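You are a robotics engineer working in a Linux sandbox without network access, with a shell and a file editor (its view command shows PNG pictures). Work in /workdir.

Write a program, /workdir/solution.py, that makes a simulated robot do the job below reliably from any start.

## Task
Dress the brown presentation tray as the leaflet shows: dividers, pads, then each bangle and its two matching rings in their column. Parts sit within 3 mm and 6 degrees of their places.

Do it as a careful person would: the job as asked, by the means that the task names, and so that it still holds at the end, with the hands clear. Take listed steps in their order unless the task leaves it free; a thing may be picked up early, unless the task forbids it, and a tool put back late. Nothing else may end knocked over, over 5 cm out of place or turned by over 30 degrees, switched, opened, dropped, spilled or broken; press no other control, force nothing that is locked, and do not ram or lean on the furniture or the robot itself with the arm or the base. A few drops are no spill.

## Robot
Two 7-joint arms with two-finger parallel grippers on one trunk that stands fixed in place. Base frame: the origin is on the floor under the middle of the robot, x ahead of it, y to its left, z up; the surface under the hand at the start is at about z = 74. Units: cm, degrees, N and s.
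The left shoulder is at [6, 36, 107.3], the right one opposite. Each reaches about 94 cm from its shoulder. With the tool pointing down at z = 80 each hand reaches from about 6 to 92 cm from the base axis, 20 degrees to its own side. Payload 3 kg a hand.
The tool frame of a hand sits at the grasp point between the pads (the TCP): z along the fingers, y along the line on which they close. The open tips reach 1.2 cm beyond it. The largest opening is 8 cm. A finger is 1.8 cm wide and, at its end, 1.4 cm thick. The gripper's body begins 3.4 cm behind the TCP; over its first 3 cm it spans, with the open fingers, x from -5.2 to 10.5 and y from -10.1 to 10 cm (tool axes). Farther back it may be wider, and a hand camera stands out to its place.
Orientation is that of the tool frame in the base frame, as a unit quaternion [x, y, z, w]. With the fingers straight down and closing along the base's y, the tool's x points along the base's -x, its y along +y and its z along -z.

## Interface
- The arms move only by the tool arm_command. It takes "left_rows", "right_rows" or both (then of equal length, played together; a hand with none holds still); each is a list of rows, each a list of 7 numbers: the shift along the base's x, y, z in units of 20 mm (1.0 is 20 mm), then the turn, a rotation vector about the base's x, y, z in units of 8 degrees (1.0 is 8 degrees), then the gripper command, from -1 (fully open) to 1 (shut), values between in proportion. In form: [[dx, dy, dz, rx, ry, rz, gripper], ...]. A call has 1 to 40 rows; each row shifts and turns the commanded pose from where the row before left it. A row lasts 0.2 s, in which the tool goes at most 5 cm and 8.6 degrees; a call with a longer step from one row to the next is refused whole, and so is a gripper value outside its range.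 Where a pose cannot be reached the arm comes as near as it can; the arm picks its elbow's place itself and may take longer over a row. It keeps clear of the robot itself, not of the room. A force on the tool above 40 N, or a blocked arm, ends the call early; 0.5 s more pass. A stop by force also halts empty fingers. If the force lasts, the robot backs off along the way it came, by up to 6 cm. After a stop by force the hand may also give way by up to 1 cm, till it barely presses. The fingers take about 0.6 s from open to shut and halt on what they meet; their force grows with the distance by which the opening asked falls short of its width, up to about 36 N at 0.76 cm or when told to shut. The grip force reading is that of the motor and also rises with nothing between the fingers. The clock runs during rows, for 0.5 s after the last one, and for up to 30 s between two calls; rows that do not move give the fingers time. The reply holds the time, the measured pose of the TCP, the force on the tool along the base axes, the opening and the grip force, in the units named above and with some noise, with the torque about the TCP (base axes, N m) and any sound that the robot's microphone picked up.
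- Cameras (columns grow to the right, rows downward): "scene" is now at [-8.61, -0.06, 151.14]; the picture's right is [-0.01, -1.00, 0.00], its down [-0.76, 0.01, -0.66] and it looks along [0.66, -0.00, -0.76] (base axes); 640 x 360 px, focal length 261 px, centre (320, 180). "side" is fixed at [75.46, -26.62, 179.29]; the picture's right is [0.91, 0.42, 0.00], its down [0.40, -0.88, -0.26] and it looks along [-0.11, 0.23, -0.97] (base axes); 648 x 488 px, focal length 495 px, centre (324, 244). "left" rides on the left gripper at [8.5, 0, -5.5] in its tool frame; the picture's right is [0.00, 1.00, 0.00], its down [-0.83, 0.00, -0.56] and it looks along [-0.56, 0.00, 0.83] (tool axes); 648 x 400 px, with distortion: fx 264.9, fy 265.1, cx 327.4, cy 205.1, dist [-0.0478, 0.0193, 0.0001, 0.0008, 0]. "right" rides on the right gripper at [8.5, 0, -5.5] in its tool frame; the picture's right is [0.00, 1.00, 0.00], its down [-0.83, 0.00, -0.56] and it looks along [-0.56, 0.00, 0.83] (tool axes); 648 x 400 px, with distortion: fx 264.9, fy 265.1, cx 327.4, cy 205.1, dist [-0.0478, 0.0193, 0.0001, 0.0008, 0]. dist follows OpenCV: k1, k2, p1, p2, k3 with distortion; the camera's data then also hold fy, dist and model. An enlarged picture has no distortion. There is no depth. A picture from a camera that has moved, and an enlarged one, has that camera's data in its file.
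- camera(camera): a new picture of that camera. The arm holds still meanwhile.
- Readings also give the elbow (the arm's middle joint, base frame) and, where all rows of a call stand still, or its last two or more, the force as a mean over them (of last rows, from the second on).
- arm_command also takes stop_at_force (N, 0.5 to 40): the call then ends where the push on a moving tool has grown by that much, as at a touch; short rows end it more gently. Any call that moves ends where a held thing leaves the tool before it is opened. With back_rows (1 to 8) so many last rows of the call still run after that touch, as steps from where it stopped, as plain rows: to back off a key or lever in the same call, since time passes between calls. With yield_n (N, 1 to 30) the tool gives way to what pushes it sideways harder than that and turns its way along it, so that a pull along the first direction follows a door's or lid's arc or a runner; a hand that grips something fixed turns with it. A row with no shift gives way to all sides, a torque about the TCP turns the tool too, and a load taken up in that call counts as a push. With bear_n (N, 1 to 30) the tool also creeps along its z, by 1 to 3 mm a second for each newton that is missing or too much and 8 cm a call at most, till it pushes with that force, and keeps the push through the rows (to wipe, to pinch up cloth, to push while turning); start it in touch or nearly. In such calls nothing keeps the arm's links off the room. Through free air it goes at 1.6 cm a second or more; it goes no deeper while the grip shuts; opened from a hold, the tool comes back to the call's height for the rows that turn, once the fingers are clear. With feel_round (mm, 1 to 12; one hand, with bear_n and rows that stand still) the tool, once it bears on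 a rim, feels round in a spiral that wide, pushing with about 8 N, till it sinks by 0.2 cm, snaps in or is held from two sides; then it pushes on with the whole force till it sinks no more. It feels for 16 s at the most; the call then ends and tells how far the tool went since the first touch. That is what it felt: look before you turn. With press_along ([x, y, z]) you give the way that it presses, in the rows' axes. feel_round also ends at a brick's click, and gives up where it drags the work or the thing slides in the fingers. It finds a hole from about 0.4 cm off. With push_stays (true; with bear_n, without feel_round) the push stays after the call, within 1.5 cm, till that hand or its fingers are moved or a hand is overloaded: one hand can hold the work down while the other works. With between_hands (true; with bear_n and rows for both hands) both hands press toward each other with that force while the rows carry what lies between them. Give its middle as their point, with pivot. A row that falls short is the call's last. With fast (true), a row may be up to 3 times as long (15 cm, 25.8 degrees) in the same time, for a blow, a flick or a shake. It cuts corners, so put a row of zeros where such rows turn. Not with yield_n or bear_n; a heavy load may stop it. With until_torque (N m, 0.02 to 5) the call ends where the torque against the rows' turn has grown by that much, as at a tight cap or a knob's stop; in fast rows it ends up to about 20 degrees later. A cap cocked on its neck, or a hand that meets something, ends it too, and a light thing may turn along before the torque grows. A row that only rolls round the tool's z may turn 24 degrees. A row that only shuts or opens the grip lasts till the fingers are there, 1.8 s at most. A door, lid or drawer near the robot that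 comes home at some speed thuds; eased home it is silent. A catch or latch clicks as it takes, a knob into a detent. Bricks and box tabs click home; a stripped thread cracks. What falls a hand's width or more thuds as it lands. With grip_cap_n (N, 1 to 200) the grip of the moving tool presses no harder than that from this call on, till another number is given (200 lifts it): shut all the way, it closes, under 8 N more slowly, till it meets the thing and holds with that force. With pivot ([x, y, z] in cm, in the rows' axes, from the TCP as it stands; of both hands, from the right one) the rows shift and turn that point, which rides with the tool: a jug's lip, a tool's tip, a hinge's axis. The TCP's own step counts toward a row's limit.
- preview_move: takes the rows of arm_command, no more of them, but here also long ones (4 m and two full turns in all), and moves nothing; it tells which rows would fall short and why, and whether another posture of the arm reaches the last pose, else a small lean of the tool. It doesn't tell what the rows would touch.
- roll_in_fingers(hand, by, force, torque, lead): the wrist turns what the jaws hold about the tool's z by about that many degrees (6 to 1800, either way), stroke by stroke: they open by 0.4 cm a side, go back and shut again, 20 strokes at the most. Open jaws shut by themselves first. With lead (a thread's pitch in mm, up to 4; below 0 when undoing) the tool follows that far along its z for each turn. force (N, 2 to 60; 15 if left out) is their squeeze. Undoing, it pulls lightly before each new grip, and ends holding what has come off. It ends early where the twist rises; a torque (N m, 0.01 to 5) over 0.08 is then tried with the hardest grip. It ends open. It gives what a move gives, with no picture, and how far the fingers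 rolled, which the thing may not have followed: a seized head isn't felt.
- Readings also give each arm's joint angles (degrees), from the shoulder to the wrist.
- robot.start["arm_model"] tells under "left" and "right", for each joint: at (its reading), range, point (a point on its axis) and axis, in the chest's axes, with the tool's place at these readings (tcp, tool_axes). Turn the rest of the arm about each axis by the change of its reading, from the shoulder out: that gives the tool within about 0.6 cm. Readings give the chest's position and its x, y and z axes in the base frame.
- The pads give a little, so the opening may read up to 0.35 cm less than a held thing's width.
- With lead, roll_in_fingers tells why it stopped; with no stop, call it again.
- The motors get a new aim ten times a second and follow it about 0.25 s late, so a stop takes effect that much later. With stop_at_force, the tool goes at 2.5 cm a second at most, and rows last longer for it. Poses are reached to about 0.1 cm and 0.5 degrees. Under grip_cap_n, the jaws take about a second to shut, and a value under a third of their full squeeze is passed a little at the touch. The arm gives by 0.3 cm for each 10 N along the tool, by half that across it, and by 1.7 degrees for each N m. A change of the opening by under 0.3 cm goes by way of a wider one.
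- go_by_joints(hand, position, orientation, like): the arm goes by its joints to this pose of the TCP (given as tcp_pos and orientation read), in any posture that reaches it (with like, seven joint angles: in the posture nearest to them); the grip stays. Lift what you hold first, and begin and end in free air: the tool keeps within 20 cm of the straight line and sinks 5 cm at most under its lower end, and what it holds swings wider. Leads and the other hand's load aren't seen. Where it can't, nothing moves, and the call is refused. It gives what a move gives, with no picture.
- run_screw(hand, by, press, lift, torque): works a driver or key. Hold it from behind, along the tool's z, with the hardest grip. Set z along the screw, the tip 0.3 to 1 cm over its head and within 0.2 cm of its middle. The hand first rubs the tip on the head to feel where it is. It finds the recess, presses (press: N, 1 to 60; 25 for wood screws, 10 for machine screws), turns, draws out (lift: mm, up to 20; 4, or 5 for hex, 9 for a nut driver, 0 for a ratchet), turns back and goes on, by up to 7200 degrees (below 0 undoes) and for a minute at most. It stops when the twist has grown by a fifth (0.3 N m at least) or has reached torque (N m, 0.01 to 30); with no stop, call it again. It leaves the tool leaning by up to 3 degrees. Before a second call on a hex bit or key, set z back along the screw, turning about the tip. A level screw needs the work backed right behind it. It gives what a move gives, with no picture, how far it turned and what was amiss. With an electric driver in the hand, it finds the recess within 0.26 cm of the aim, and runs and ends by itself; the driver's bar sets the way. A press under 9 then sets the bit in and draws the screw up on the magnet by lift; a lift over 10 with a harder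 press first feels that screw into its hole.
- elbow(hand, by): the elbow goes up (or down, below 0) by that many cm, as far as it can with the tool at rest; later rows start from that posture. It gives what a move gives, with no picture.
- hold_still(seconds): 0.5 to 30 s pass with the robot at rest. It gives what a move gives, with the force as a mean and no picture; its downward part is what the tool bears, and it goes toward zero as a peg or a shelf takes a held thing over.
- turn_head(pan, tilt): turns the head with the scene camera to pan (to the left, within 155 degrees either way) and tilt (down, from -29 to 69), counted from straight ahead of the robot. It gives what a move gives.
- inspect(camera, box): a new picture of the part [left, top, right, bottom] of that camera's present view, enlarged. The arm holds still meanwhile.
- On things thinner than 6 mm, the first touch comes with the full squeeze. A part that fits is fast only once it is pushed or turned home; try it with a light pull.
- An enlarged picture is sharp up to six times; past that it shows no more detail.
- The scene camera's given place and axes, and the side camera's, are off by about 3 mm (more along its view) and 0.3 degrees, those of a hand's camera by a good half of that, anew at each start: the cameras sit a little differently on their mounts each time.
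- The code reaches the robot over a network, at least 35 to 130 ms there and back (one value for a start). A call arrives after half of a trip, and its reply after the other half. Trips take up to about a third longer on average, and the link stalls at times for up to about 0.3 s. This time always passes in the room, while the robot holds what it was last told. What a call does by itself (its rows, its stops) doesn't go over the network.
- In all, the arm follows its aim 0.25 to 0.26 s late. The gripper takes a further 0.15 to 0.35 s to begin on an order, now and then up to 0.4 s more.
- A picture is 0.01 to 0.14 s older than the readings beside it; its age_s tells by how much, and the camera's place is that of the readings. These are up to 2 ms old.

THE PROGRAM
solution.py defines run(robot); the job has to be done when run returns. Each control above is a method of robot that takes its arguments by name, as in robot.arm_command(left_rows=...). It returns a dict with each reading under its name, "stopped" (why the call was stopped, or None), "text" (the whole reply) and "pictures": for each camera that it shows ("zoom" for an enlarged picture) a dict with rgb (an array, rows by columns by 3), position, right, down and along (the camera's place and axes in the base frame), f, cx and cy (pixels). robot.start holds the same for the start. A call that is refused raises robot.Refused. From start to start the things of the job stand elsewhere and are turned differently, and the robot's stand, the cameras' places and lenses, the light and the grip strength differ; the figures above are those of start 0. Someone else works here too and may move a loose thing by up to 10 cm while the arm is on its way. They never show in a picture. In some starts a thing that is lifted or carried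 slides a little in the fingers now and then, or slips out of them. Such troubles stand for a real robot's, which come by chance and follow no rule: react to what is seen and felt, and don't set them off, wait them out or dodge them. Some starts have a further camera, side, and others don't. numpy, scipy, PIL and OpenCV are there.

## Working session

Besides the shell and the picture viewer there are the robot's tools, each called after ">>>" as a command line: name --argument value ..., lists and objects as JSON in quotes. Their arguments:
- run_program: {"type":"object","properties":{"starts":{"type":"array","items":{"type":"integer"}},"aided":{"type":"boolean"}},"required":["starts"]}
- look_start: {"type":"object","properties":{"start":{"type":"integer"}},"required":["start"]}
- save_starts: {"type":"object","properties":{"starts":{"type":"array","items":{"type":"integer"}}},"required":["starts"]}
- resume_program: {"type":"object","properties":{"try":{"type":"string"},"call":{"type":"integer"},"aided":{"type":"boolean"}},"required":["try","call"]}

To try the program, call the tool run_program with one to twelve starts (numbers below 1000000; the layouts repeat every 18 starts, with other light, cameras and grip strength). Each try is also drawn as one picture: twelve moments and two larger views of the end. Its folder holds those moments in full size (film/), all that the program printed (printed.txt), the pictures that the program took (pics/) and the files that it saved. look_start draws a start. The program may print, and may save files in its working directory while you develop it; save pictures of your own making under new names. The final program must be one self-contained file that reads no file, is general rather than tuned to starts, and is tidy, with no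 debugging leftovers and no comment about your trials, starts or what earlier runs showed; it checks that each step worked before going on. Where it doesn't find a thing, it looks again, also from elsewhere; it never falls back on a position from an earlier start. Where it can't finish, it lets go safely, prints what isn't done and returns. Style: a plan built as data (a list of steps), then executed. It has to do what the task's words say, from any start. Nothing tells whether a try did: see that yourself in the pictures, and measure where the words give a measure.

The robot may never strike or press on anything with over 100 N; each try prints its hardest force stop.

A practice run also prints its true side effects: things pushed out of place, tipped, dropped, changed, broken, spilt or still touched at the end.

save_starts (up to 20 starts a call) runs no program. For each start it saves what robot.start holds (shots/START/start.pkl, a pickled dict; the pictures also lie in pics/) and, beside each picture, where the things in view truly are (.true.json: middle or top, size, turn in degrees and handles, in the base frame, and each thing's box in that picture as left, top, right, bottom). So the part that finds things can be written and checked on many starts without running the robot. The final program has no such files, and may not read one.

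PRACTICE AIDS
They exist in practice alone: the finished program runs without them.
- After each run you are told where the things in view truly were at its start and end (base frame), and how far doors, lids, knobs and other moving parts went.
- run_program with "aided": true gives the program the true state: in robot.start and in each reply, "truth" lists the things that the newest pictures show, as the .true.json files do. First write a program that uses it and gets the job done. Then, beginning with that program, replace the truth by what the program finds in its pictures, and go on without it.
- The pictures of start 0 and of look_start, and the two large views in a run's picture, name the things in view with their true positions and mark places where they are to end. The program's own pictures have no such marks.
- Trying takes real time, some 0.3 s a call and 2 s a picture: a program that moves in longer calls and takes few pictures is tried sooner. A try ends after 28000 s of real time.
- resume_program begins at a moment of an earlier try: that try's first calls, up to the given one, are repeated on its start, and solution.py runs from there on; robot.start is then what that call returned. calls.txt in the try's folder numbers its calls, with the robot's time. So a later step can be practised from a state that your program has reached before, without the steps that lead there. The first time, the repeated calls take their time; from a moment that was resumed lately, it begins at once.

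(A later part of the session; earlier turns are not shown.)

```bash
cd /workdir && ls && ls dev runs | head -80 && wc -l src/*.py && cat dev/hook.py && cat dev/build.sh dev/lg.sh dev/resume.sh
```

```text
__pycache__
dev
pics
runs
shots
solution.py
src
start0
dev:
a.png
b.png
base.py
build.sh
c.png
ed.py
geo2.py
geo3.py
geo4.py
geo_tray.py
hook.py
lg.sh
lib.py
lsthings.py
m1.png
m2.png
mont.py
o1.txt
o2.txt
pics.py
resume.sh
t1.py
t10.py
t11.py
t12.py
t13.py
t14.py
t15.py
t16.py
t17.py
t18.py
t2.py
t3.py
t4.py
t5.py
t6.py
t7.py
t8.py
t9.py
v0.py

runs:
002_start0
003_start0
003_start1
003_start2
003_start3
003_start4
003_start5
003_start6
003_start7
003_start8
004_start0
005_start10
005_start11
005_start12
005_start13
005_start14
005_start15
005_start16
005_start17
005_start9
006_start0
007_start0
008_start2
009_start0
010_start0
010_start2
010_start3
011_start0
011_start2
011_start3
011_start5
012_start0
012_start2
012_start3
012_start5
  211 src/a_geom.py
  102 src/b_parts.py
  312 src/c_vision.py
  165 src/d_hand.py
  164 src/e_bench.py
  112 src/f_planner.py
  342 src/g_job.py
 1408 total


# ---------------- DEV HOOK (not part of the final program)
import time as _time, traceback as _tb, pickle as _pk
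_LOG = open("log.txt", "w")
np.set_printoptions(precision=2, suppress=True, linewidth=200)
_S = {"t": 0, "truth": [], "n": 0, "pic": 0}
def _log(*a):
    _LOG.write(f"[{_S['n']} {_S['t']:.0f}s] " + " ".join(str(x) for x in a) + "\n"); _LOG.flush()
def _p(T):
    return f"{T[:3,3]} yaw {yaw_of(T):.1f} tilt {tilt_of(T):.1f}"
def _true(kind, T):
    mid = apply(T, (kind.shape.low + kind.shape.high) / 2 * [1, 1, 1])
    c = [t for t in _S["truth"] if t["name"].endswith(kind.name)]
    if not c: return ""
    t = min(c, key=lambda t: np.linalg.norm(np.array(t["centre"]) - mid))
    return f"est-true {mid - np.array(t['centre'])}"
def _true_off(st):
    d = [t for t in _S["truth"] if "divider" in t["name"] and abs(t["centre"][2] - 76.75) < 0.12]
    L, Sh = [t for t in d if "long" in t["name"]], sorted([t for t in d if "short" in t["name"]], key=lambda t: t["centre"][1])
    if not L or len(Sh) < 2: return ""
    a, b = np.array(Sh[0]["centre"]), np.array(Sh[1]["centre"])
    T = pose([L[0]["centre"][0], (a[1] + b[1]) / 2, 75.5], yaw=np.mean([wrapped(t.get("turn", t.get("turn_deg", 0)), 90) for t in d]))
    mid = apply(T @ st.goal, (st.kind.shape.low + st.kind.shape.high) / 2)
    c = [np.array(t["centre"]) - mid for t in _S["truth"] if t["name"].endswith(st.kind.name)]
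    return f"TRUE {min(c, key=np.linalg.norm)}" if c else ""
class _Robot:
    def __init__(s, r): s._r = r; s.start = r.start; s.Refused = r.Refused
    def __getattr__(s, k):
        f = getattr(s._r, k)
        def call(**kw):
            _S["n"] += 1
            r = f(**kw)
            _S["t"] = r.get("time_s", _S["t"])
            if r.get("truth"): _S["truth"] = r["truth"] if isinstance(r["truth"], list) else r["truth"].get("things", [])
            if r.get("stopped") and "as much as was asked" not in r["stopped"] and "sank and bears" not in r["stopped"]: _log("STOP", r["stopped"][:260])
            if "feel_round" in kw: _log("feel:", [l[-32:] for l in r["text"].split("\n") if "first touch" in l], "sank" in (r["stopped"] or ""))
            if k == "preview_move" and "fall short" in r["text"]: _log("preview", r["text"][:200])
            snd = [l for l in r.get("text", "").split("\n") if "sound" in l.lower() or "heard" in l.lower()]
            if snd: _log("SOUND", snd)
            return r
        return call
def _wrap(cls, name, after):
    f = getattr(cls, name)
    def g(self, *a, **k):
        r = f(self, *a, **k); after(self, r, *a, **k); return r
    setattr(cls, name, g)
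_refine = refine
def refine(shape, *a, **k):
    f = _refine(shape, *a, **k); _S.setdefault("fits", []).append(f); del _S["fits"][:-6]; return f
def _q(n): return [round(f.quality, 2) for f in _S["fits"][-n:]]
_wrap(Bench, "find_tray", lambda s, r: _log("tray", _p(s.tray.pose), "mat", s.mat and _p(s.mat.pose), "leaflet", s.leaflet and _p(s.leaflet.pose)))
_wrap(Job, "measure_tray", lambda s, r, h: _log("calib", h.side, _p(s.bench.tray.pose), h.mount))
_wrap(Bench, "survey", lambda s, r, *a, **k: _log("survey", len(s.loose), "; ".join(f"{t.colour[0]}{t.kind.name[0]} {t.place[0]:.0f},{t.place[1]:.0f} {t.quality:.2f}" for t in s.loose if t.kind in a[0])))
_wrap(Job, "choose", lambda s, r, t, g: _log("  choose", r[0].hand.side, f"cost {r[0].cost:.1f}/{r[0].grasp.cost:.1f} pick", _p(r[0].pick), "put", _p(r[0].put), "" if r[1] is g else "RELAY"))
_wrap(Job, "sight", lambda s, r, t, v: _log("  sight", r and (f"{_p(r.pose)} q {r.quality:.2f} moved {r.place - t.place} " + _true(t.kind, r.pose))))
_wrap(Job, "approach", lambda s, r, t, g: _log("  near", _p(t.pose), _q(2), _true(t.kind, t.pose)))
_wrap(Job, "take", lambda s, r, t, m: _log("  took w", m.hand.width, "err", difference(m.pick, m.hand.pose), "f", m.hand.force))
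_wrap(Job, "measure_hold", lambda s, r, t, m, h: _log("  held", difference(inverse(m.grasp.frame), r), "w", m.hand.width, _q(3), _true(t.kind, t.pose)))
_wrap(Bench, "follow_tray", lambda s, r, v: _log("    tray", _p(s.tray.pose), _q(1), round(_S["fits"][-1].seen, 2)))
_wrap(Hand, "raise_elbow", lambda s, r: _log("    parked", s.side, s.elbow))
_wrap(Hand, "feel", lambda s, r, T, *a: _log("    feel", r, "off", s.place - T[:3, 3], "f", s.force, "m", s.moment))
_wrap(Job, "press_home", lambda s, r, h, g, T: _log("  pressed", r, "off", h.place - T[:3, 3], difference(T, h.pose)[3:], "f", h.force, "m", h.moment))
_wrap(Job, "in_place", lambda s, r, st, t, h: _log("  in_place", st.name, r, difference(s.bench.tray.pose @ st.goal, nearest_copy(t.kind, t.pose, s.bench.tray.pose @ st.goal)), f"q {t.quality:.2f}", _true_off(st)))
_wrap(Hand, "steady", lambda s, r, T: _log("    steady", s.place - T[:3, 3], "f", s.force))
_KINDS = {k.name: k for k in (*DIVIDERS, *PADS, *BANDS, TRAY, MAT, LEAFLET)}
def _enc(v):
    if isinstance(v, Thing): return ("THING", v.kind.name, v.pose, v.colour, v.quality)
    if isinstance(v, list): return [_enc(x) for x in v]
    if isinstance(v, dict): return {k: _enc(x) for k, x in v.items() if k not in ("robot", "overview", "plan")}
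    return v
def _dec(v):
    if isinstance(v, tuple) and len(v) and isinstance(v[0], str) and v[0] == "THING": return Thing(_KINDS[v[1]], *v[2:])
    if isinstance(v, list): return [_dec(x) for x in v]
    if isinstance(v, dict): return {k: _dec(x) for k, x in v.items()}
    return v
def _dump(job): return {"bench": _enc(vars(job.bench)), "hands": [_enc(vars(h)) for h in job.hands], "n": _S["n"]}
def _resume(code):
    import base64
    st = _pk.loads(base64.b64decode(code)); _S["n"] = st["n"]
    init = Job.__init__
    def _init(self, robot, plan):
        dummy = {"rgb": np.full((40, 40, 3), 128, np.uint8)}
        robot.start = dict(robot.start, pictures={"left": dummy, "right": dummy, "scene": dummy})
        init(self, robot, plan)
        vars(self.bench).update(_dec(st["bench"]))
        for h, v in zip(self.hands, st["hands"]): vars(h).update(_dec(v))
        self.bench.overview = View(robot.camera(camera="scene")["pictures"]["scene"], self.bench.mount, self.bench.white)
    Job.__init__ = _init; Job.prepare = lambda self: None
_att = Job.attempt
def _attempt(self, step):
    _log("STEP", step.name, f"cpu {_time.process_time():.0f}")
    _pk.dump(_dump(self), open(f"state_{_S['n']}.pkl", "wb"))
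    try: return _att(self, step)
    except Trouble as e:
        _log("TROUBLE", e); _S["troubles"] = _S.get("troubles", 0) + 1
        if _S["troubles"] >= DEV.get("troubles", 99): raise SystemError("dev stop")
        raise
Job.attempt = _attempt
DEV = {}
#EXTRA
_run = run
def run(robot):
    try: _run(_Robot(robot))
    except Exception:
        _log(_tb.format_exc()); print(_tb.format_exc()[-300:])
    _log("END cpu", _time.process_time())
#!/bin/bash
# build.sh [dev ["extra python"]]
cd /workdir
cat src/[a-y]_*.py > solution.py
if [ "$1" = dev ]; then python - "$2" <<'PY'
import sys
open('/workdir/solution.py','a').write(open('/workdir/dev/hook.py').read().replace('#EXTRA',sys.argv[1]))
PY
fi
python -m py_compile solution.py && wc -l solution.py
#!/bin/bash
# lg.sh RUNDIR [grep pattern]
grep -v '^  \|^Trace\|^$' /workdir/runs/$1/log.txt | grep -E "${2:-.}" | sed 's/  */ /g; s/\[ /[/g; s/ \]/]/g; s/\([][ -]\)0\./\1./g' | cut -c1-${W:-230}
#!/bin/bash
# resume.sh RUN CALL ["extra python"]
/workdir/dev/build.sh dev "_resume('$(base64 -w0 /workdir/runs/$1/state_$2.pkl)')
$3"
```

```bash
cd /workdir && cat src/a_geom.py src/b_parts.py
```

```text
import itertools
from collections import namedtuple
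from dataclasses import dataclass

import cv2
import numpy as np
from scipy.spatial.transform import Rotation


# ------------------------------------------------------------------ poses (4 x 4; cm and degrees)

def turn(vector):
    return Rotation.from_rotvec(vector, degrees=True).as_matrix()


def turn_vector(matrix):
    return Rotation.from_matrix(matrix).as_rotvec(degrees=True)


def pose(place=(0, 0, 0), axes=None, yaw=0.0):
    T = np.eye(4)
    T[:3, :3] = turn([0, 0, yaw]) if axes is None else axes
    T[:3, 3] = place
    return T


def inverse(T):
    return pose(-T[:3, :3].T @ T[:3, 3], T[:3, :3].T)


def apply(T, points):
    return np.asarray(points, float) @ T[:3, :3].T + T[:3, 3]


def nudged(T, step):
    """T moved by a shift and a turn vector, both in its own axes."""
    return T @ pose(step[:3], turn(step[3:]))


def shifted(T, shift):
    return pose(shift) @ T


def difference(A, B):
    """The step for which nudged(A, step) is B."""
    D = inverse(A) @ B
    return np.r_[D[:3, 3], turn_vector(D[:3, :3])]


def within(step, distance, angle):
    return np.linalg.norm(step[:3]) < distance and np.linalg.norm(step[3:]) < angle


def yaw_of(T):
    return float(np.degrees(np.arctan2(T[1, 0] - T[0, 1], T[0, 0] + T[1, 1])))


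def tilt_of(T):
    return float(np.degrees(np.arccos(np.clip(abs(T[2, 2]), 0, 1))))


def wrapped(angle, period=360.0):
    return (angle + period / 2) % period - period / 2


def unit(v):
    return v / (np.linalg.norm(v, axis=-1, keepdims=True) + 1e-12)


def span(low, high, step):
    return np.linspace(low, high, int(np.ceil((high - low) / step - 1e-9)) + 1)


def grid(*axes):
    return np.stack(np.meshgrid(*axes, indexing="ij"), -1).reshape(-1, len(axes))


# ------------------------------------------------------------------ shapes

class Box:
    def __init__(self, x, y, z):
        self.low, self.high = np.sort(np.array([x, y, z], float), axis=1).T

    def holds(self, points, margin=0.0):
        return ((points > self.low - margin) & (points < self.high + margin)).all(-1)

    def edges(self, spacing):
        """Rows of: point, direction, the normals on either side, sharpness, length."""
        rows, axes = [], np.eye(3)
        middle, half = (self.low + self.high) / 2, (self.high - self.low) / 2
        for k, a, b in itertools.product(range(3), (-1, 1), (-1, 1)):
            n1, n2 = a * axes[(k + 1) % 3], b * axes[(k + 2) % 3]
            count = max(1, round(2 * half[k] / spacing))
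            for t in (np.arange(count) + 0.5) / count * 2 - 1:
                rows.append(np.r_[middle + (n1 + n2 + t * axes[k]) * half, axes[k], n1, n2, 1, 2 * half[k] / count])
        return np.array(rows)

    def skin(self, spacing):
        points = grid(*[span(a, b, spacing) for a, b in zip(self.low, self.high)])
        return points[~self.holds(points, -1e-6)]


class Lathe:
    """A body of revolution about z. Its profile of (radius, z) runs counter-clockwise."""

    def __init__(self, profile, y=0.0, smooth=()):
        self.profile, self.axis, self.smooth = np.array(profile, float), np.array([0, y, 0.0]), smooth
        radius, z = self.profile[:, 0].max(), self.profile[:, 1]
        self.low, self.high = self.axis + [-radius, -radius, z.min()], self.axis + [radius, radius, z.max()]
        self.sides = np.roll(self.profile, -1, 0) - self.profile
        self.normals = unit(self.sides[:, ::-1] * [1, -1])

    def holds(self, points, margin=0.0):
        r, z = np.hypot(points[..., 0], points[..., 1] - self.axis[1]), points[..., 2]
        inside = np.ones(r.shape, bool)
        for start, side, normal in zip(self.profile, self.sides, self.normals):
            if start[0] > 0 or side[0] > 0:
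                inside &= (r - start[0]) * normal[0] + (z - start[1]) * normal[1] < margin
        return inside

    @staticmethod
    def spun(pair, angles):
        return np.stack([pair[0] * np.cos(angles), pair[0] * np.sin(angles), np.full(len(angles), pair[1])], 1)

    def edges(self, spacing):
        count = 8 * max(5, round(self.high[0] * np.pi / 4 / spacing))
        angles, half, ones = np.arange(count) * 2 * np.pi / count, np.pi / count, np.ones((count, 1))
        rows = []
        for k, (corner, side, normal) in enumerate(zip(self.profile, self.sides, self.normals)):
            if corner[0] > 0:
                rows.append(np.hstack([self.axis + self.spun(corner, angles), self.spun((1, 0), angles + np.pi / 2),
                                       self.spun(self.normals[k - 1], angles), self.spun(normal, angles),
                                       ones * (k not in self.smooth), ones * 2 * half * corner[0]]))
            if corner[0] > 0 and normal[0] > 0.1:
                pieces = max(1, round(np.linalg.norm(side) / spacing))
                for t in (np.arange(pieces) + 0.5) / pieces:
                    rows.append(np.hstack([self.axis + self.spun(corner + t * side, angles), self.spun(unit(side), angles),
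                                           self.spun(normal, angles - half), self.spun(normal, angles + half),
                                           ones * 0, ones * np.linalg.norm(side) / pieces]))
        return np.vstack(rows)

    def skin(self, spacing):
        rows = []
        for corner, side in zip(self.profile, self.sides):
            for t in span(0, 1, spacing / np.linalg.norm(side))[:-1]:
                pair = corner + t * side
                rows.append(self.axis + self.spun(pair, span(0, 2 * np.pi, spacing / max(pair[0], spacing))[:-1]))
        return np.vstack(rows)


class Shape:
    """A union of solids, with the edges that a camera can see of it.

    stress gives each edge point its weight, so that telling features count for more.
    """

    def __init__(self, solids, spacing=0.15, stress=None, rounding=0.0):
        self.solids, self.rounding = solids, rounding
        self.low = np.min([s.low for s in solids], 0)
        self.high = np.max([s.high for s in solids], 0)
        self.corners = grid(*zip(self.low, self.high))
        self.skin = np.vstack([s.skin(max(0.3, 2 * spacing)) for s in solids])
        rows = np.vstack([s.edges(spacing) for s in solids])
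        point, n1, n2 = rows[:, 0:3], rows[:, 6:9], rows[:, 9:12]
        free = np.ones(len(rows), bool)
        for a, b in ((n1, n2), (n2, n1)):
            free &= ~self.holds(point + 0.02 * a - 0.01 * b) & ~self.holds(point + 0.02 * a + 0.01 * b)
        if stress:
            rows[:, 13] *= stress(point)
        self.rows = rows[free & (rows[:, 13] > 0)]

    def holds(self, points, margin=0.0):
        inside = np.zeros(points.shape[:-1], bool)
        for solid in self.solids:
            inside |= solid.holds(points, margin)
        return inside

    def hides(self, points, eye, margin):
        """Whether the shape, grown by margin, lies between each point and the eye."""
        hidden = np.zeros(len(points), bool)
        ray = eye - points + 1e-9
        origins, slowness = points.T.copy(), 1 / ray.T.copy()
        for solid in [self, *self.solids]:
            a, b = ((bound[:, None] - origins) * slowness for bound in (solid.low - margin, solid.high + margin))
            enter, leave = np.minimum(a, b).max(0, initial=0), np.maximum(a, b).min(0, initial=1)
            hit = np.flatnonzero((enter < leave) & ~hidden)
            if len(hit) and isinstance(solid, Lathe):
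                t = np.linspace(enter[hit], leave[hit], 24)
                hit = hit[solid.holds(points[hit] + t[..., None] * ray[hit], margin).any(0)]
            if solid is not self:
                hidden[hit] = True
            elif not len(hit):
                break
        return hidden

    def outline(self, eye, count):
        """About count points, evenly spread on the edges seen from the eye, and their directions."""
        point, along, n1, n2, sharp, length = np.split(self.rows, [3, 6, 9, 12, 13], 1)
        sight = unit(eye - point)
        f1, f2 = (sight * n1).sum(1), (sight * n2).sum(1)
        seen = ((f1 > 0) != (f2 > 0)) | ((sharp[:, 0] > 0) & (np.minimum(f1, f2) > 0.03))
        seen = np.flatnonzero(seen)
        seen = seen[~self.hides(point[seen], eye, -0.025)]
        run = np.cumsum(length[seen, 0] * np.linalg.norm(np.cross(along[seen], sight[seen]), axis=1))
        seen = seen[np.unique(np.searchsorted(run, (np.arange(count) + 0.5) / count * run[-1]))]
        point, along, n1, n2 = point[seen], along[seen], n1[seen], n2[seen]
        across = unit(np.cross(along, sight[seen]))
        across *= np.sign((across * (n1 + n2)).sum(1, keepdims=True))
        across = np.where((np.minimum(f1, f2)[seen] > 0)[:, None], unit(n1 + n2), across)
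        return point + self.rounding * sharp[seen] * (across - n1 - n2), along


# ------------------------------------------------------------------ the things of the job
# Each has its origin in the middle of its underside, except for the round ones (their middle)
# and the tray (the middle of its floor).

TABLE_Z, MAT_THICKNESS = 74.0, 1.0
PITCH, RIM, FLOOR = 7.5, 1.8, 0.5
DIVIDER_HEIGHT, PAD_HEIGHT, PEG_OFFSET = 2.5, 1.0, 1.8


def tray_shape():
    inner_x, inner_y, wall, groove, slot = 7.35, 11.1, 0.9, 0.4, 0.18
    z = (-FLOOR, RIM)
    solids = [Box((-inner_x, inner_x), (-inner_y, inner_y), (-FLOOR, 0))]
    for s in (-1, 1):
        solids.append(Box((s * (inner_x + groove), s * (inner_x + wall)), (-inner_y - wall, inner_y + wall), z))
        solids.append(Box((-inner_x - groove, inner_x + groove), (s * (inner_y + groove), s * (inner_y + wall)), z))
        for y in ((-inner_y, -PITCH / 2 - slot), (-PITCH / 2 + slot, PITCH / 2 - slot), (PITCH / 2 + slot, inner_y)):
            solids.append(Box((s * inner_x, s * (inner_x + groove)), y, z))
        for x in ((-inner_x - groove, -slot), (slot, inner_x + groove)):
            solids.append(Box(x, (s * inner_y, s * (inner_y + groove)), z))
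    return Shape(solids, stress=lambda p: p[:, 2] > RIM - 0.01)


def divider_shape(length, notches, notch_on_top):
    """It lies along its x."""
    lower, upper = (0, DIVIDER_HEIGHT / 2), (DIVIDER_HEIGHT / 2, DIVIDER_HEIGHT)
    whole, cut = (lower, upper) if notch_on_top else (upper, lower)
    ends = [-length / 2] + [x + s * 0.19 for x in notches for s in (-1, 1)] + [length / 2]
    solids = [Box((-length / 2, length / 2), (-0.15, 0.15), whole)]
    solids += [Box(x, (-0.15, 0.15), cut) for x in zip(ends[::2], ends[1::2])]
    return Shape(solids, spacing=0.06, stress=lambda p: np.where(np.abs(p[:, :1] - ends).min(1) < 0.01, 4, 1))


def pad_shape(posts):
    base = Box((-3.55, 3.55), (-3.55, 3.55), (0.08, PAD_HEIGHT))
    return Shape([base] + posts, stress=lambda p: np.where(p[:, 2] > PAD_HEIGHT + 0.01, 2, 1), rounding=0.08)


def post(radius, shoulder, top_radius, top, y=0.0):
    return Lathe([(0, 0.5), (radius, 0.5), (radius, shoulder), (top_radius, top), (0, top)], y, smooth=(2, 3))


def band_shape(inner, edge, outer, half):
    belly = outer - (outer - edge) / 4
    profile = [(inner, -half), (edge, -half), (belly, -half / 2), (outer, 0), (belly, half / 2), (edge, half), (inner, half)]
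    return Shape([Lathe(profile, smooth=(1, 2, 3, 4, 5))])


# rest: height of the origin over what it lies on; period: the turn after which it looks the same
Kind = namedtuple("Kind", "name shape rest period colours")
RESINS = ("red", "yellow", "green")
LONG = Kind("long divider", divider_shape(22.85, (-PITCH / 2, PITCH / 2), True), 0.0, 180, ("pink",))
SHORT = Kind("short divider", divider_shape(15.35, (0,), False), 0.0, 180, ("pink",))
BANGLE_PAD = Kind("bangle pad", pad_shape([post(2.5, 2.95, 2.33, 3.2)]), 0.0, 90, ("cream",))
RING_PAD = Kind("ring pad", pad_shape([post(0.75, 3.2, 0.41, 4.0, s * PEG_OFFSET) for s in (-1, 1)]), 0.0, 180, ("cream",))
BANGLE = Kind("bangle", band_shape(2.9, 3.19, 3.3, 0.8), 0.8, 0, RESINS)
RING = Kind("ring", band_shape(0.92, 1.09, 1.21, 0.4), 0.4, 0, RESINS)
TRAY = Kind("tray", tray_shape(), FLOOR, 180, ())
LEAFLET = Kind("leaflet", Shape([Box((0, 0.05), (-21, 21), (0, 29.7))], spacing=0.4), 0.0, 360, ())
MAT = Kind("mat", Shape([Box((-13.9, 13.9), (-42, 42), (0, MAT_THICKNESS))], spacing=0.3), 0.0, 180, ())
DIVIDERS, PADS, BANDS = (LONG, SHORT), (BANGLE_PAD, RING_PAD), (BANGLE, RING)

# Ranges of log(red / green) and log(green / blue) against white, and the share of a thing that has to show them.
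TINTS = {"red": ((0.3, 2.0), (-0.3, 0.17), 0.17),
         "yellow": ((0.02, 0.3), (0.33, 2.0), 0.34),
         "green": ((-2.0, -0.06), (-0.03, 0.6), 0.17),
         "pink": ((0.07, 0.27), (-0.12, 0.12), 0.45),
         "cream": ((-0.15, 0.15), (-0.13, 0.17), 0.6)}


@dataclass(eq=False)
class Thing:
    kind: Kind
    pose: np.ndarray
    colour: str = ""
    quality: float = 1.0

    @property
    def place(self):
        return self.pose[:3, 3]

    @property
    def points(self):
        return apply(self.pose, self.kind.shape.skin)

    def holds(self, points, margin=0.0):
        return self.kind.shape.holds(apply(inverse(self.pose), points), margin)

    def hides(self, points, eye, margin=0.08):
        back = inverse(self.pose)
        return self.kind.shape.hides(apply(back, points), apply(back, eye), margin)


def copies(kind, T, step=15):
    """The poses that look the same as T."""
    return [T @ pose(yaw=angle) for angle in np.arange(0, 360, kind.period or step)]


def nearest_copy(kind, T, like):
    angle = yaw_of(inverse(T) @ like)
    return T @ pose(yaw=angle - wrapped(angle, kind.period) if kind.period else angle)
```

```bash
cd /workdir && cat src/c_vision.py
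```

```text
# ------------------------------------------------------------------ pictures

def tones(rgb):
    """log(red / green), log(green / blue) and log(green) of each pixel."""
    red, green, blue = np.moveaxis(np.log(np.asarray(rgb, np.float32) + 10), -1, 0)
    return np.stack([red - green, green - blue, green], -1)


def white_of(picture):
    """A camera's colour cast, from the bright part of a wide picture."""
    pixels = np.asarray(picture["rgb"])[::4, ::4].reshape(-1, 3)
    pixels = tones(pixels[pixels.max(1) <= max(250, np.median(pixels.max(1)))])
    return np.median(pixels[pixels[:, 2] >= np.percentile(pixels[:, 2], 85)], 0) * [1, 1, 0]


class View:
    """A picture with its camera and its edges. mount corrects the camera's given place."""

    def __init__(self, picture, mount, white):
        self.rgb = np.asarray(picture["rgb"], np.uint8)
        self.height, self.width = self.rgb.shape[:2]
        self.lens = np.array([[picture["f"], 0, picture["cx"] - 0.5],
                              [0, picture.get("fy", picture["f"]), picture["cy"] - 0.5], [0, 0, 1]], float)
        if picture.get("dist") is not None:
            maps = cv2.initUndistortRectifyMap(self.lens, np.array(picture["dist"], float), None, self.lens,
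                                               (self.width, self.height), cv2.CV_32FC1)
            self.rgb = cv2.remap(self.rgb, *maps, cv2.INTER_LANCZOS4, borderMode=cv2.BORDER_REPLICATE)
        self.tones = tones(cv2.GaussianBlur(self.rgb, (0, 0), 0.6)) - white
        axes = np.array([picture["right"], picture["down"], picture["along"]], float).T
        self.given = pose(picture["position"], Rotation.from_matrix(axes).as_matrix())
        self.pose = nudged(self.given, mount)
        self.covered = np.zeros((self.height, self.width), np.uint8)
        image = cv2.GaussianBlur(np.log(self.rgb.astype(np.float32) + 50), (0, 0), 0.8)
        gx, gy = cv2.Scharr(image, -1, 1, 0) / 32, cv2.Scharr(image, -1, 0, 1) / 32
        self.tensor = np.dstack([(gx * gx).sum(2), (gx * gy).sum(2), (gy * gy).sum(2)])
        self.faint = max(4 * float(np.median(self.tensor[..., 0] + self.tensor[..., 2])), 0.012 ** 2)
        self.maps = {}

    @property
    def eye(self):
        return self.pose[:3, 3]

    def rays(self, vectors):
        """Homogeneous pixels."""
        return vectors @ (self.pose[:3, :3] @ self.lens.T)

    def project(self, points):
        rays = self.rays(points - self.eye)
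        return rays[..., :2] / np.maximum(rays[..., 2:], 0.1)

    def pixel_size(self, point):
        return max(float((point - self.eye) @ self.pose[:3, 2]), 1.0) / self.lens[0, 0]

    def shows(self, pixels, border=3):
        u, v = np.round(pixels[..., 0]).astype(int), np.round(pixels[..., 1]).astype(int)
        inside = (u >= border) & (u < self.width - border) & (v >= border) & (v < self.height - border)
        return inside & (self.covered[np.clip(v, 0, self.height - 1), np.clip(u, 0, self.width - 1)] == 0)

    def cover(self, points):
        hull = cv2.convexHull(np.clip(self.project(points), -9999, 9999).astype(np.int32))
        cv2.fillConvexPoly(self.covered, hull, 1)

    def tinted(self, colour):
        (a, b), (c, d), _ = TINTS[colour]
        return (self.tones[..., 0] > a) & (self.tones[..., 0] < b) & (self.tones[..., 1] > c) & (self.tones[..., 1] < d)

    def sample(self, image, points, blockers=()):
        """The image's values at those of the points that are in sight."""
        pixels = self.project(points)
        seen = self.shows(pixels)
        for other in blockers:
            seen &= ~other.hides(points, self.eye)
        u, v = np.round(pixels[seen]).astype(int).T
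        return image[v, u]

    @staticmethod
    def energy(tensor, normal_x, normal_y):
        """The squared contrast across an edge, and the same less that along the edge."""
        across = tensor[..., 0] * normal_x ** 2 + 2 * tensor[..., 1] * normal_x * normal_y + tensor[..., 2] * normal_y ** 2
        return across, np.maximum(across - 3 * (tensor[..., 0] + tensor[..., 2] - across), 0)

    def edge_maps(self, slack):
        """For twelve directions, one under the other: how well an edge runs that way within slack pixels."""
        if slack not in self.maps:
            disc = cv2.getStructuringElement(cv2.MORPH_ELLIPSE, (2 * slack + 1, 2 * slack + 1))
            maps = []
            for angle in np.arange(12) * np.pi / 12:
                energy = self.energy(self.tensor, np.float32(np.cos(angle)), np.float32(np.sin(angle)))[1]
                strength = cv2.blur(energy / (energy + np.float32(4 * self.faint)), (3, 3))
                strength = cv2.GaussianBlur(cv2.dilate(strength, disc), (0, 0), 0.5 + slack / 2)
                maps.append(strength - 0.5 * cv2.GaussianBlur(strength, (0, 0), 4 + 3 * slack))
            maps = np.array(maps)
            maps[:, self.covered > 0] = maps[:, 0] = maps[:, -1] = maps[:, :, 0] = maps[:, :, -1] = 0.1
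            self.maps[slack] = maps.reshape(-1, self.width)
        return self.maps[slack]

    def edges_near(self, pixels, normals, reach, keep=5):
        """The offsets and strengths of the best edges along each normal."""
        t = np.arange(-np.ceil(reach) - 1, np.ceil(reach) + 1.1, 0.5)
        q = (pixels[:, None] + t[:, None] * normals[:, None]).astype(np.float32)
        tensor = sum(cv2.remap(self.tensor, q[..., 0] - np.float32(s * normals[:, 1:]), q[..., 1] + np.float32(s * normals[:, :1]),
                               cv2.INTER_CUBIC, borderMode=cv2.BORDER_REPLICATE) for s in (-1, 0, 1)) / 3
        across, energy = self.energy(tensor, normals[:, :1], normals[:, 1:])
        g = np.sqrt(np.maximum(across, 1e-12))
        before, at, after = g[:, :-2], g[:, 1:-1], g[:, 2:]
        strength = energy / (energy + self.faint) * np.sqrt(g / cv2.dilate(g, np.ones((1, 17))))
        strength = strength[:, 1:-1] * ((at > before) & (at >= after) & self.shows(q[:, 1:-1], 1))
        offset = t[1:-1] + 0.25 * np.clip((before - after) / np.minimum(before - 2 * at + after, -1e-9), -2, 2)
        best = np.argsort(-strength, 1)[:, :keep]
        return np.take_along_axis(offset, best, 1), np.take_along_axis(strength, best, 1)

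    def outline(self, shape, T, count, blockers=()):
        """The shape's visible edge points: in its own axes, as pixels, and their normals there."""
        local, along = shape.outline(apply(inverse(T), self.eye), count)
        points = apply(T, local)
        seen = (points - self.eye) @ self.pose[:3, 2] > 1
        for other in blockers:
            seen &= ~other.hides(points, self.eye)
        pixels = self.project(points[seen])
        tangent = unit(self.project(apply(T, local + 1e-3 * along)[seen]) - pixels)
        return local[seen], pixels, tangent[:, ::-1] * [-1, 1]


def search(shape, view, turns, places, step, blockers=(), best=1, apart=2.0):
    """The best poses, as (score, pose), among all the turns at all the places."""
    places = places[view.shows(view.project(places), -40)]
    if not len(places):
        return []
    size = min(np.linalg.norm(places.mean(0) - view.eye) * 0.3, 100 * step)
    cells = np.unique(((places[:, :2] - places[:, :2].min(0)) // size).astype(int) @ [1000, 1], return_inverse=True)[1]
    scores, which = np.full(len(places), -1.0), np.zeros(len(places), int)
    for cell in range(cells.max() + 1):
        members = np.flatnonzero(cells == cell)
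        middle, rays = places[members].mean(0), view.rays(places[members] - view.eye).astype(np.float32)
        maps = view.edge_maps(int(np.clip(round(0.45 * step / view.pixel_size(middle)), 1, 9)))
        for k, axes in enumerate(turns):
            local, _, normals = view.outline(shape, pose(middle, axes), 64, blockers)
            if len(local) < 8:
                continue
            way = np.round(np.arctan2(normals[:, 1], normals[:, 0]) * 12 / np.pi).astype(int) % 12
            u, v, depth = (np.add.outer(a, b) for a, b in zip(rays.T, view.rays(local @ axes.T).T.astype(np.float32)))
            depth = np.maximum(depth, np.float32(0.1))
            v = np.clip(v / depth, 0, view.height - 1) + (way * view.height).astype(np.float32)
            score = cv2.remap(maps, u / depth, v, cv2.INTER_NEAREST, borderMode=cv2.BORDER_REPLICATE).mean(1)
            better = score > scores[members]
            scores[members[better]], which[members[better]] = score[better], k
    found = []
    while len(found) < best and scores.max() > 0:
        k = int(scores.argmax())
        found.append((float(scores[k]), pose(places[k], turns[which[k]])))
        scores[np.linalg.norm(places - places[k], axis=1) < apart] = -1
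    return found


# quality: the share of the visible edges that the pictures show; seen: the share of them in view
Fit = namedtuple("Fit", "pose quality seen")
Evidence = namedtuple("Evidence", "slope offset strength noise weight")
CREDIBLE, OUTLINE_POINTS = 0.38, 260


def gather(shape, T, frame, view, spread, blockers):
    """Edges near the outline, and how the outline moves with a nudge of a frame in T (and of the camera)."""
    local, pixels, normals = view.outline(shape, T, OUTLINE_POINTS, blockers)
    shown = view.shows(pixels)
    if shown.sum() < 10:
        return None
    local, pixels, normals = local[shown], pixels[shown], normals[shown]
    moved = [nudged(T @ frame, step) @ inverse(frame) for step in 1e-3 * np.eye(6)]
    if len(spread) > 6:
        moved += [view.pose @ inverse(nudged(view.pose, step)) @ T for step in 1e-3 * np.eye(6)]
    slope = np.stack([((view.project(apply(M, local)) - pixels) * normals).sum(1) * 1e3 for M in moved], 1)
    if shape.high[1] < 0.2 and abs(unit(apply(inverse(T), view.eye))[1]) < 0.25:
        slope[:, [0, 2, 4]] = 0         # a plate seen edge-on shows only where its plane is
    noise = float(np.hypot(0.45, 0.014 / view.pixel_size(apply(T, local.mean(0)))))
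    reach = np.clip(2 * np.percentile(np.linalg.norm(slope * spread, axis=1), 90) + 3 * noise, 3, 40)
    offset, strength = view.edges_near(pixels, normals, reach)
    return Evidence(slope, offset, strength, np.full(len(local), noise), np.full(len(local), 50.0 / OUTLINE_POINTS))


def settle(evidence, centre, doubt, spread, starts):
    """The step that lays the outline best on the edges, under a prior (centre, doubt)."""
    slope, offset, strength, noise, weight = (np.concatenate(part) for part in zip(*evidence))
    steps = np.random.default_rng(0).normal(size=(starts, len(centre))) * spread
    steps[0] = 0
    width = max(0.5 * np.median(np.linalg.norm(slope * spread, axis=1) / noise), 1.0)
    pairs = (slope[:, :, None] * slope[:, None]).reshape(len(slope), -1)
    for blur in [*np.geomspace(min(width, 8.0), 1.0, 6), 1.0, 1.0]:
        moved = steps @ slope.T
        match, target = np.zeros_like(moved), np.zeros_like(moved)
        for at, strong in zip(offset.T, strength.T):
            value = strong * np.exp(-0.25 * np.minimum(np.square((moved - at) / (blur * noise), dtype=np.float32), 60))
            match, target = np.maximum(match, value), np.where(value > match, at, target)
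        pull = match * weight / (blur * noise) ** 2
        stiffness = (pull @ pairs).reshape(len(steps), len(centre), -1) + np.diag(doubt ** -2.0)
        steps = np.linalg.solve(stiffness, ((pull * target) @ slope + centre / doubt ** 2)[..., None])[..., 0]
    score = match @ weight - 0.25 * (((steps - centre) / doubt) ** 2).sum(1)
    best = int(score.argmax())
    return steps[best], float(match[best].mean())


def refine(shape, start, views, doubt, blockers=(), frame=np.eye(4)):
    """The pose that fits the views best. doubt: how far it may be from start, along and about the frame's axes."""
    doubt = np.array(doubt, float)
    T, quality, seen = start, 0.0, 0.0
    for share, starts in ((1.0, 60), (0.35, 20), (0.05, 1)):
        evidence = [e for e in (gather(shape, T, frame, view, doubt * share, blockers) for view in views) if e]
        if not evidence:
            return Fit(T, 0.0, 0.0)
        step, quality = settle(evidence, difference(T @ frame, start @ frame), doubt, doubt * share, starts)
        T, seen = nudged(T @ frame, step) @ inverse(frame), max(len(e.noise) for e in evidence) / OUTLINE_POINTS
    return Fit(T, quality, seen)


def refine_at_rest(shape, start, views, doubt, blockers):
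    """The same for a thing that lies level, unless leaning fits clearly better."""
    if tilt_of(start) > 15:
        return refine(shape, start, views, doubt, blockers)
    level = refine(shape, pose(start[:3, 3], yaw=yaw_of(start)), views, (*doubt[:3], 0.4, 0.4, doubt[5]), blockers)
    if not 0.15 < level.quality < 0.72:
        return level
    leaning = max((refine(shape, T, views, doubt, blockers) for T in (start, level.pose)), key=lambda fit: fit.quality)
    return leaning if leaning.quality > level.quality + 0.05 else level


def calibrate(shape, start, views):
    """The pose of a thing at rest, and the camera's mount, from views taken at several poses."""
    T, mount, quality = start, np.zeros(6), 0.0
    doubt = np.array([1, 1, 1, 0.15, 0.15, 3, 0.2, 0.2, 0.2, 0.2, 0.2, 0.2])
    spread = np.array([0.15, 0.15, 0.15, 0.1, 0.1, 0.3, 0.15, 0.15, 0.15, 0.15, 0.15, 0.15])
    for share, starts in ((1.0, 40), (0.5, 20), (0.1, 1), (0.05, 1)):
        for view in views:
            view.pose = nudged(view.given, mount)
        evidence = [e for e in (gather(shape, T, np.eye(4), view, spread * share, ()) for view in views) if e]
        if not evidence:
            break
        step, quality = settle(evidence, np.r_[difference(T, start), -mount], doubt, spread * share, starts)
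        T, mount = nudged(T, step[:6]), mount + step[6:]
    return Fit(T, quality, 1.0), mount


def colour_of(thing, view, blockers):
    """The colour that the thing shows, or "" where its surface doesn't look as it should."""
    kind, skin = thing.kind, thing.kind.shape.skin
    radius = np.hypot(skin[:, 0], skin[:, 1])
    if kind is BANGLE_PAD:
        top = view.sample(view.tensor, apply(thing.pose, skin[(skin[:, 2] > 3.1) & (radius < 1.9)]), blockers)
        if len(top) > 20 and np.percentile(top[:, 0] + top[:, 2], 90) > max(2 * view.faint, (0.45 * view.pixel_size(thing.place)) ** 2):
            return ""
    points = apply(thing.pose, skin[radius > radius.min() + 0.1] if kind in BANDS else skin)
    points = points[~thing.hides(points, view.eye, -0.03)]
    shares = {}
    for colour in kind.colours:
        mask = view.tinted(colour)
        inside = view.sample(mask, points, blockers)
        shares[colour] = inside.sum() / max(len(inside), 8) / TINTS[colour][2]
        if kind in BANDS:
            around = apply(thing.pose, Lathe.spun((radius.max() + 0.7, 0), np.arange(0, 6.2, 0.2)))
            shares[colour] *= view.sample(mask, around, [thing]).sum() < 12
    colour = max(shares, key=shares.get)
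    return colour if shares[colour] > 1 else ""


def turns_of(kind, any_way):
    """How a thing may lie: as it usually does, or any way that it can come to rest."""
    step = 4 if kind in DIVIDERS else 8
    level = [turn([0, 0, angle]) for angle in np.arange(0, kind.period or 1, step)]
    if not any_way:
        return level
    if kind in DIVIDERS:
        return level + [turn([0, 0, angle]) @ turn([90, 0, 0]) for angle in range(0, 360, step)]
    tilts, ways = ((25, 50, 90), 30) if kind in BANDS else ((20,), 60)
    leans = [turn(turn([0, 0, way]) @ [tilt, 0, 0]) for tilt in tilts for way in range(0, 360, ways)]
    return level + [lean @ axes for lean in leans for axes in level]


def spot(kind, view, places, step, blockers, count, any_way=False, height_doubt=0.8):
    """The things of a kind that the view shows at any of the places, best first."""
    size = float(kind.shape.high[:2].max())
    reach = int(min(size, 3.5 if kind in BANDS else 1.5) / view.pixel_size(places.mean(0))) + 1
    tinted = np.any([view.tinted(colour) for colour in kind.colours], 0).astype(np.uint8)
    near = cv2.dilate(cv2.medianBlur(tinted, 3), np.ones((2 * reach + 1, 2 * reach + 1), np.uint8))
    places = places[view.shows(view.project(places))]
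    places = places[view.sample(near, places) > 0]
    for other in blockers:
        if other.kind is LEAFLET:
            places = places[~other.hides(places, view.eye, 0.5 * min(size, 3.5))]
    lean = 3 if kind in DIVIDERS else 8
    found = []
    for _, T in search(kind.shape, view, turns_of(kind, any_way), places, step, blockers, count, min(size, 2.0)):
        fit = refine_at_rest(kind.shape, T, [view], (0.6, 0.6, height_doubt, lean, lean, 4), blockers)
        thing = Thing(kind, fit.pose, quality=fit.quality * min(1.0, fit.seen / 0.5))
        if thing.quality > CREDIBLE - 0.08 * (kind in BANDS) and not any(clash(thing, other) for other in blockers):
            thing.colour = colour_of(thing, view, blockers)
        if thing.colour:
            found.append(thing)
    return sorted(found, key=lambda thing: -thing.quality)


def clash(a, b):
    """Whether a sighting claims the room of another thing."""
    if np.linalg.norm(a.place - b.place) > 35:
        return False
    if b.kind is LEAFLET:
        return b.holds(a.points).any()
    if b.kind is TRAY:
        return a.kind in DIVIDERS and b.holds(a.points, 0.5).mean() > 0.45 and tilt_of(a.pose) < 45
    if a.kind in BANDS and b.kind in PADS or b.kind in BANDS and a.kind in PADS:
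        band, pad = (a, b) if a.kind in BANDS else (b, a)
        return pad.holds(band.points, -0.35).mean() > 0.25
    margin = 0.5 if a.kind in DIVIDERS and b.kind in DIVIDERS else 0.1
    return max(a.holds(b.points, margin).mean(), b.holds(a.points, margin).mean()) > 0.15
```

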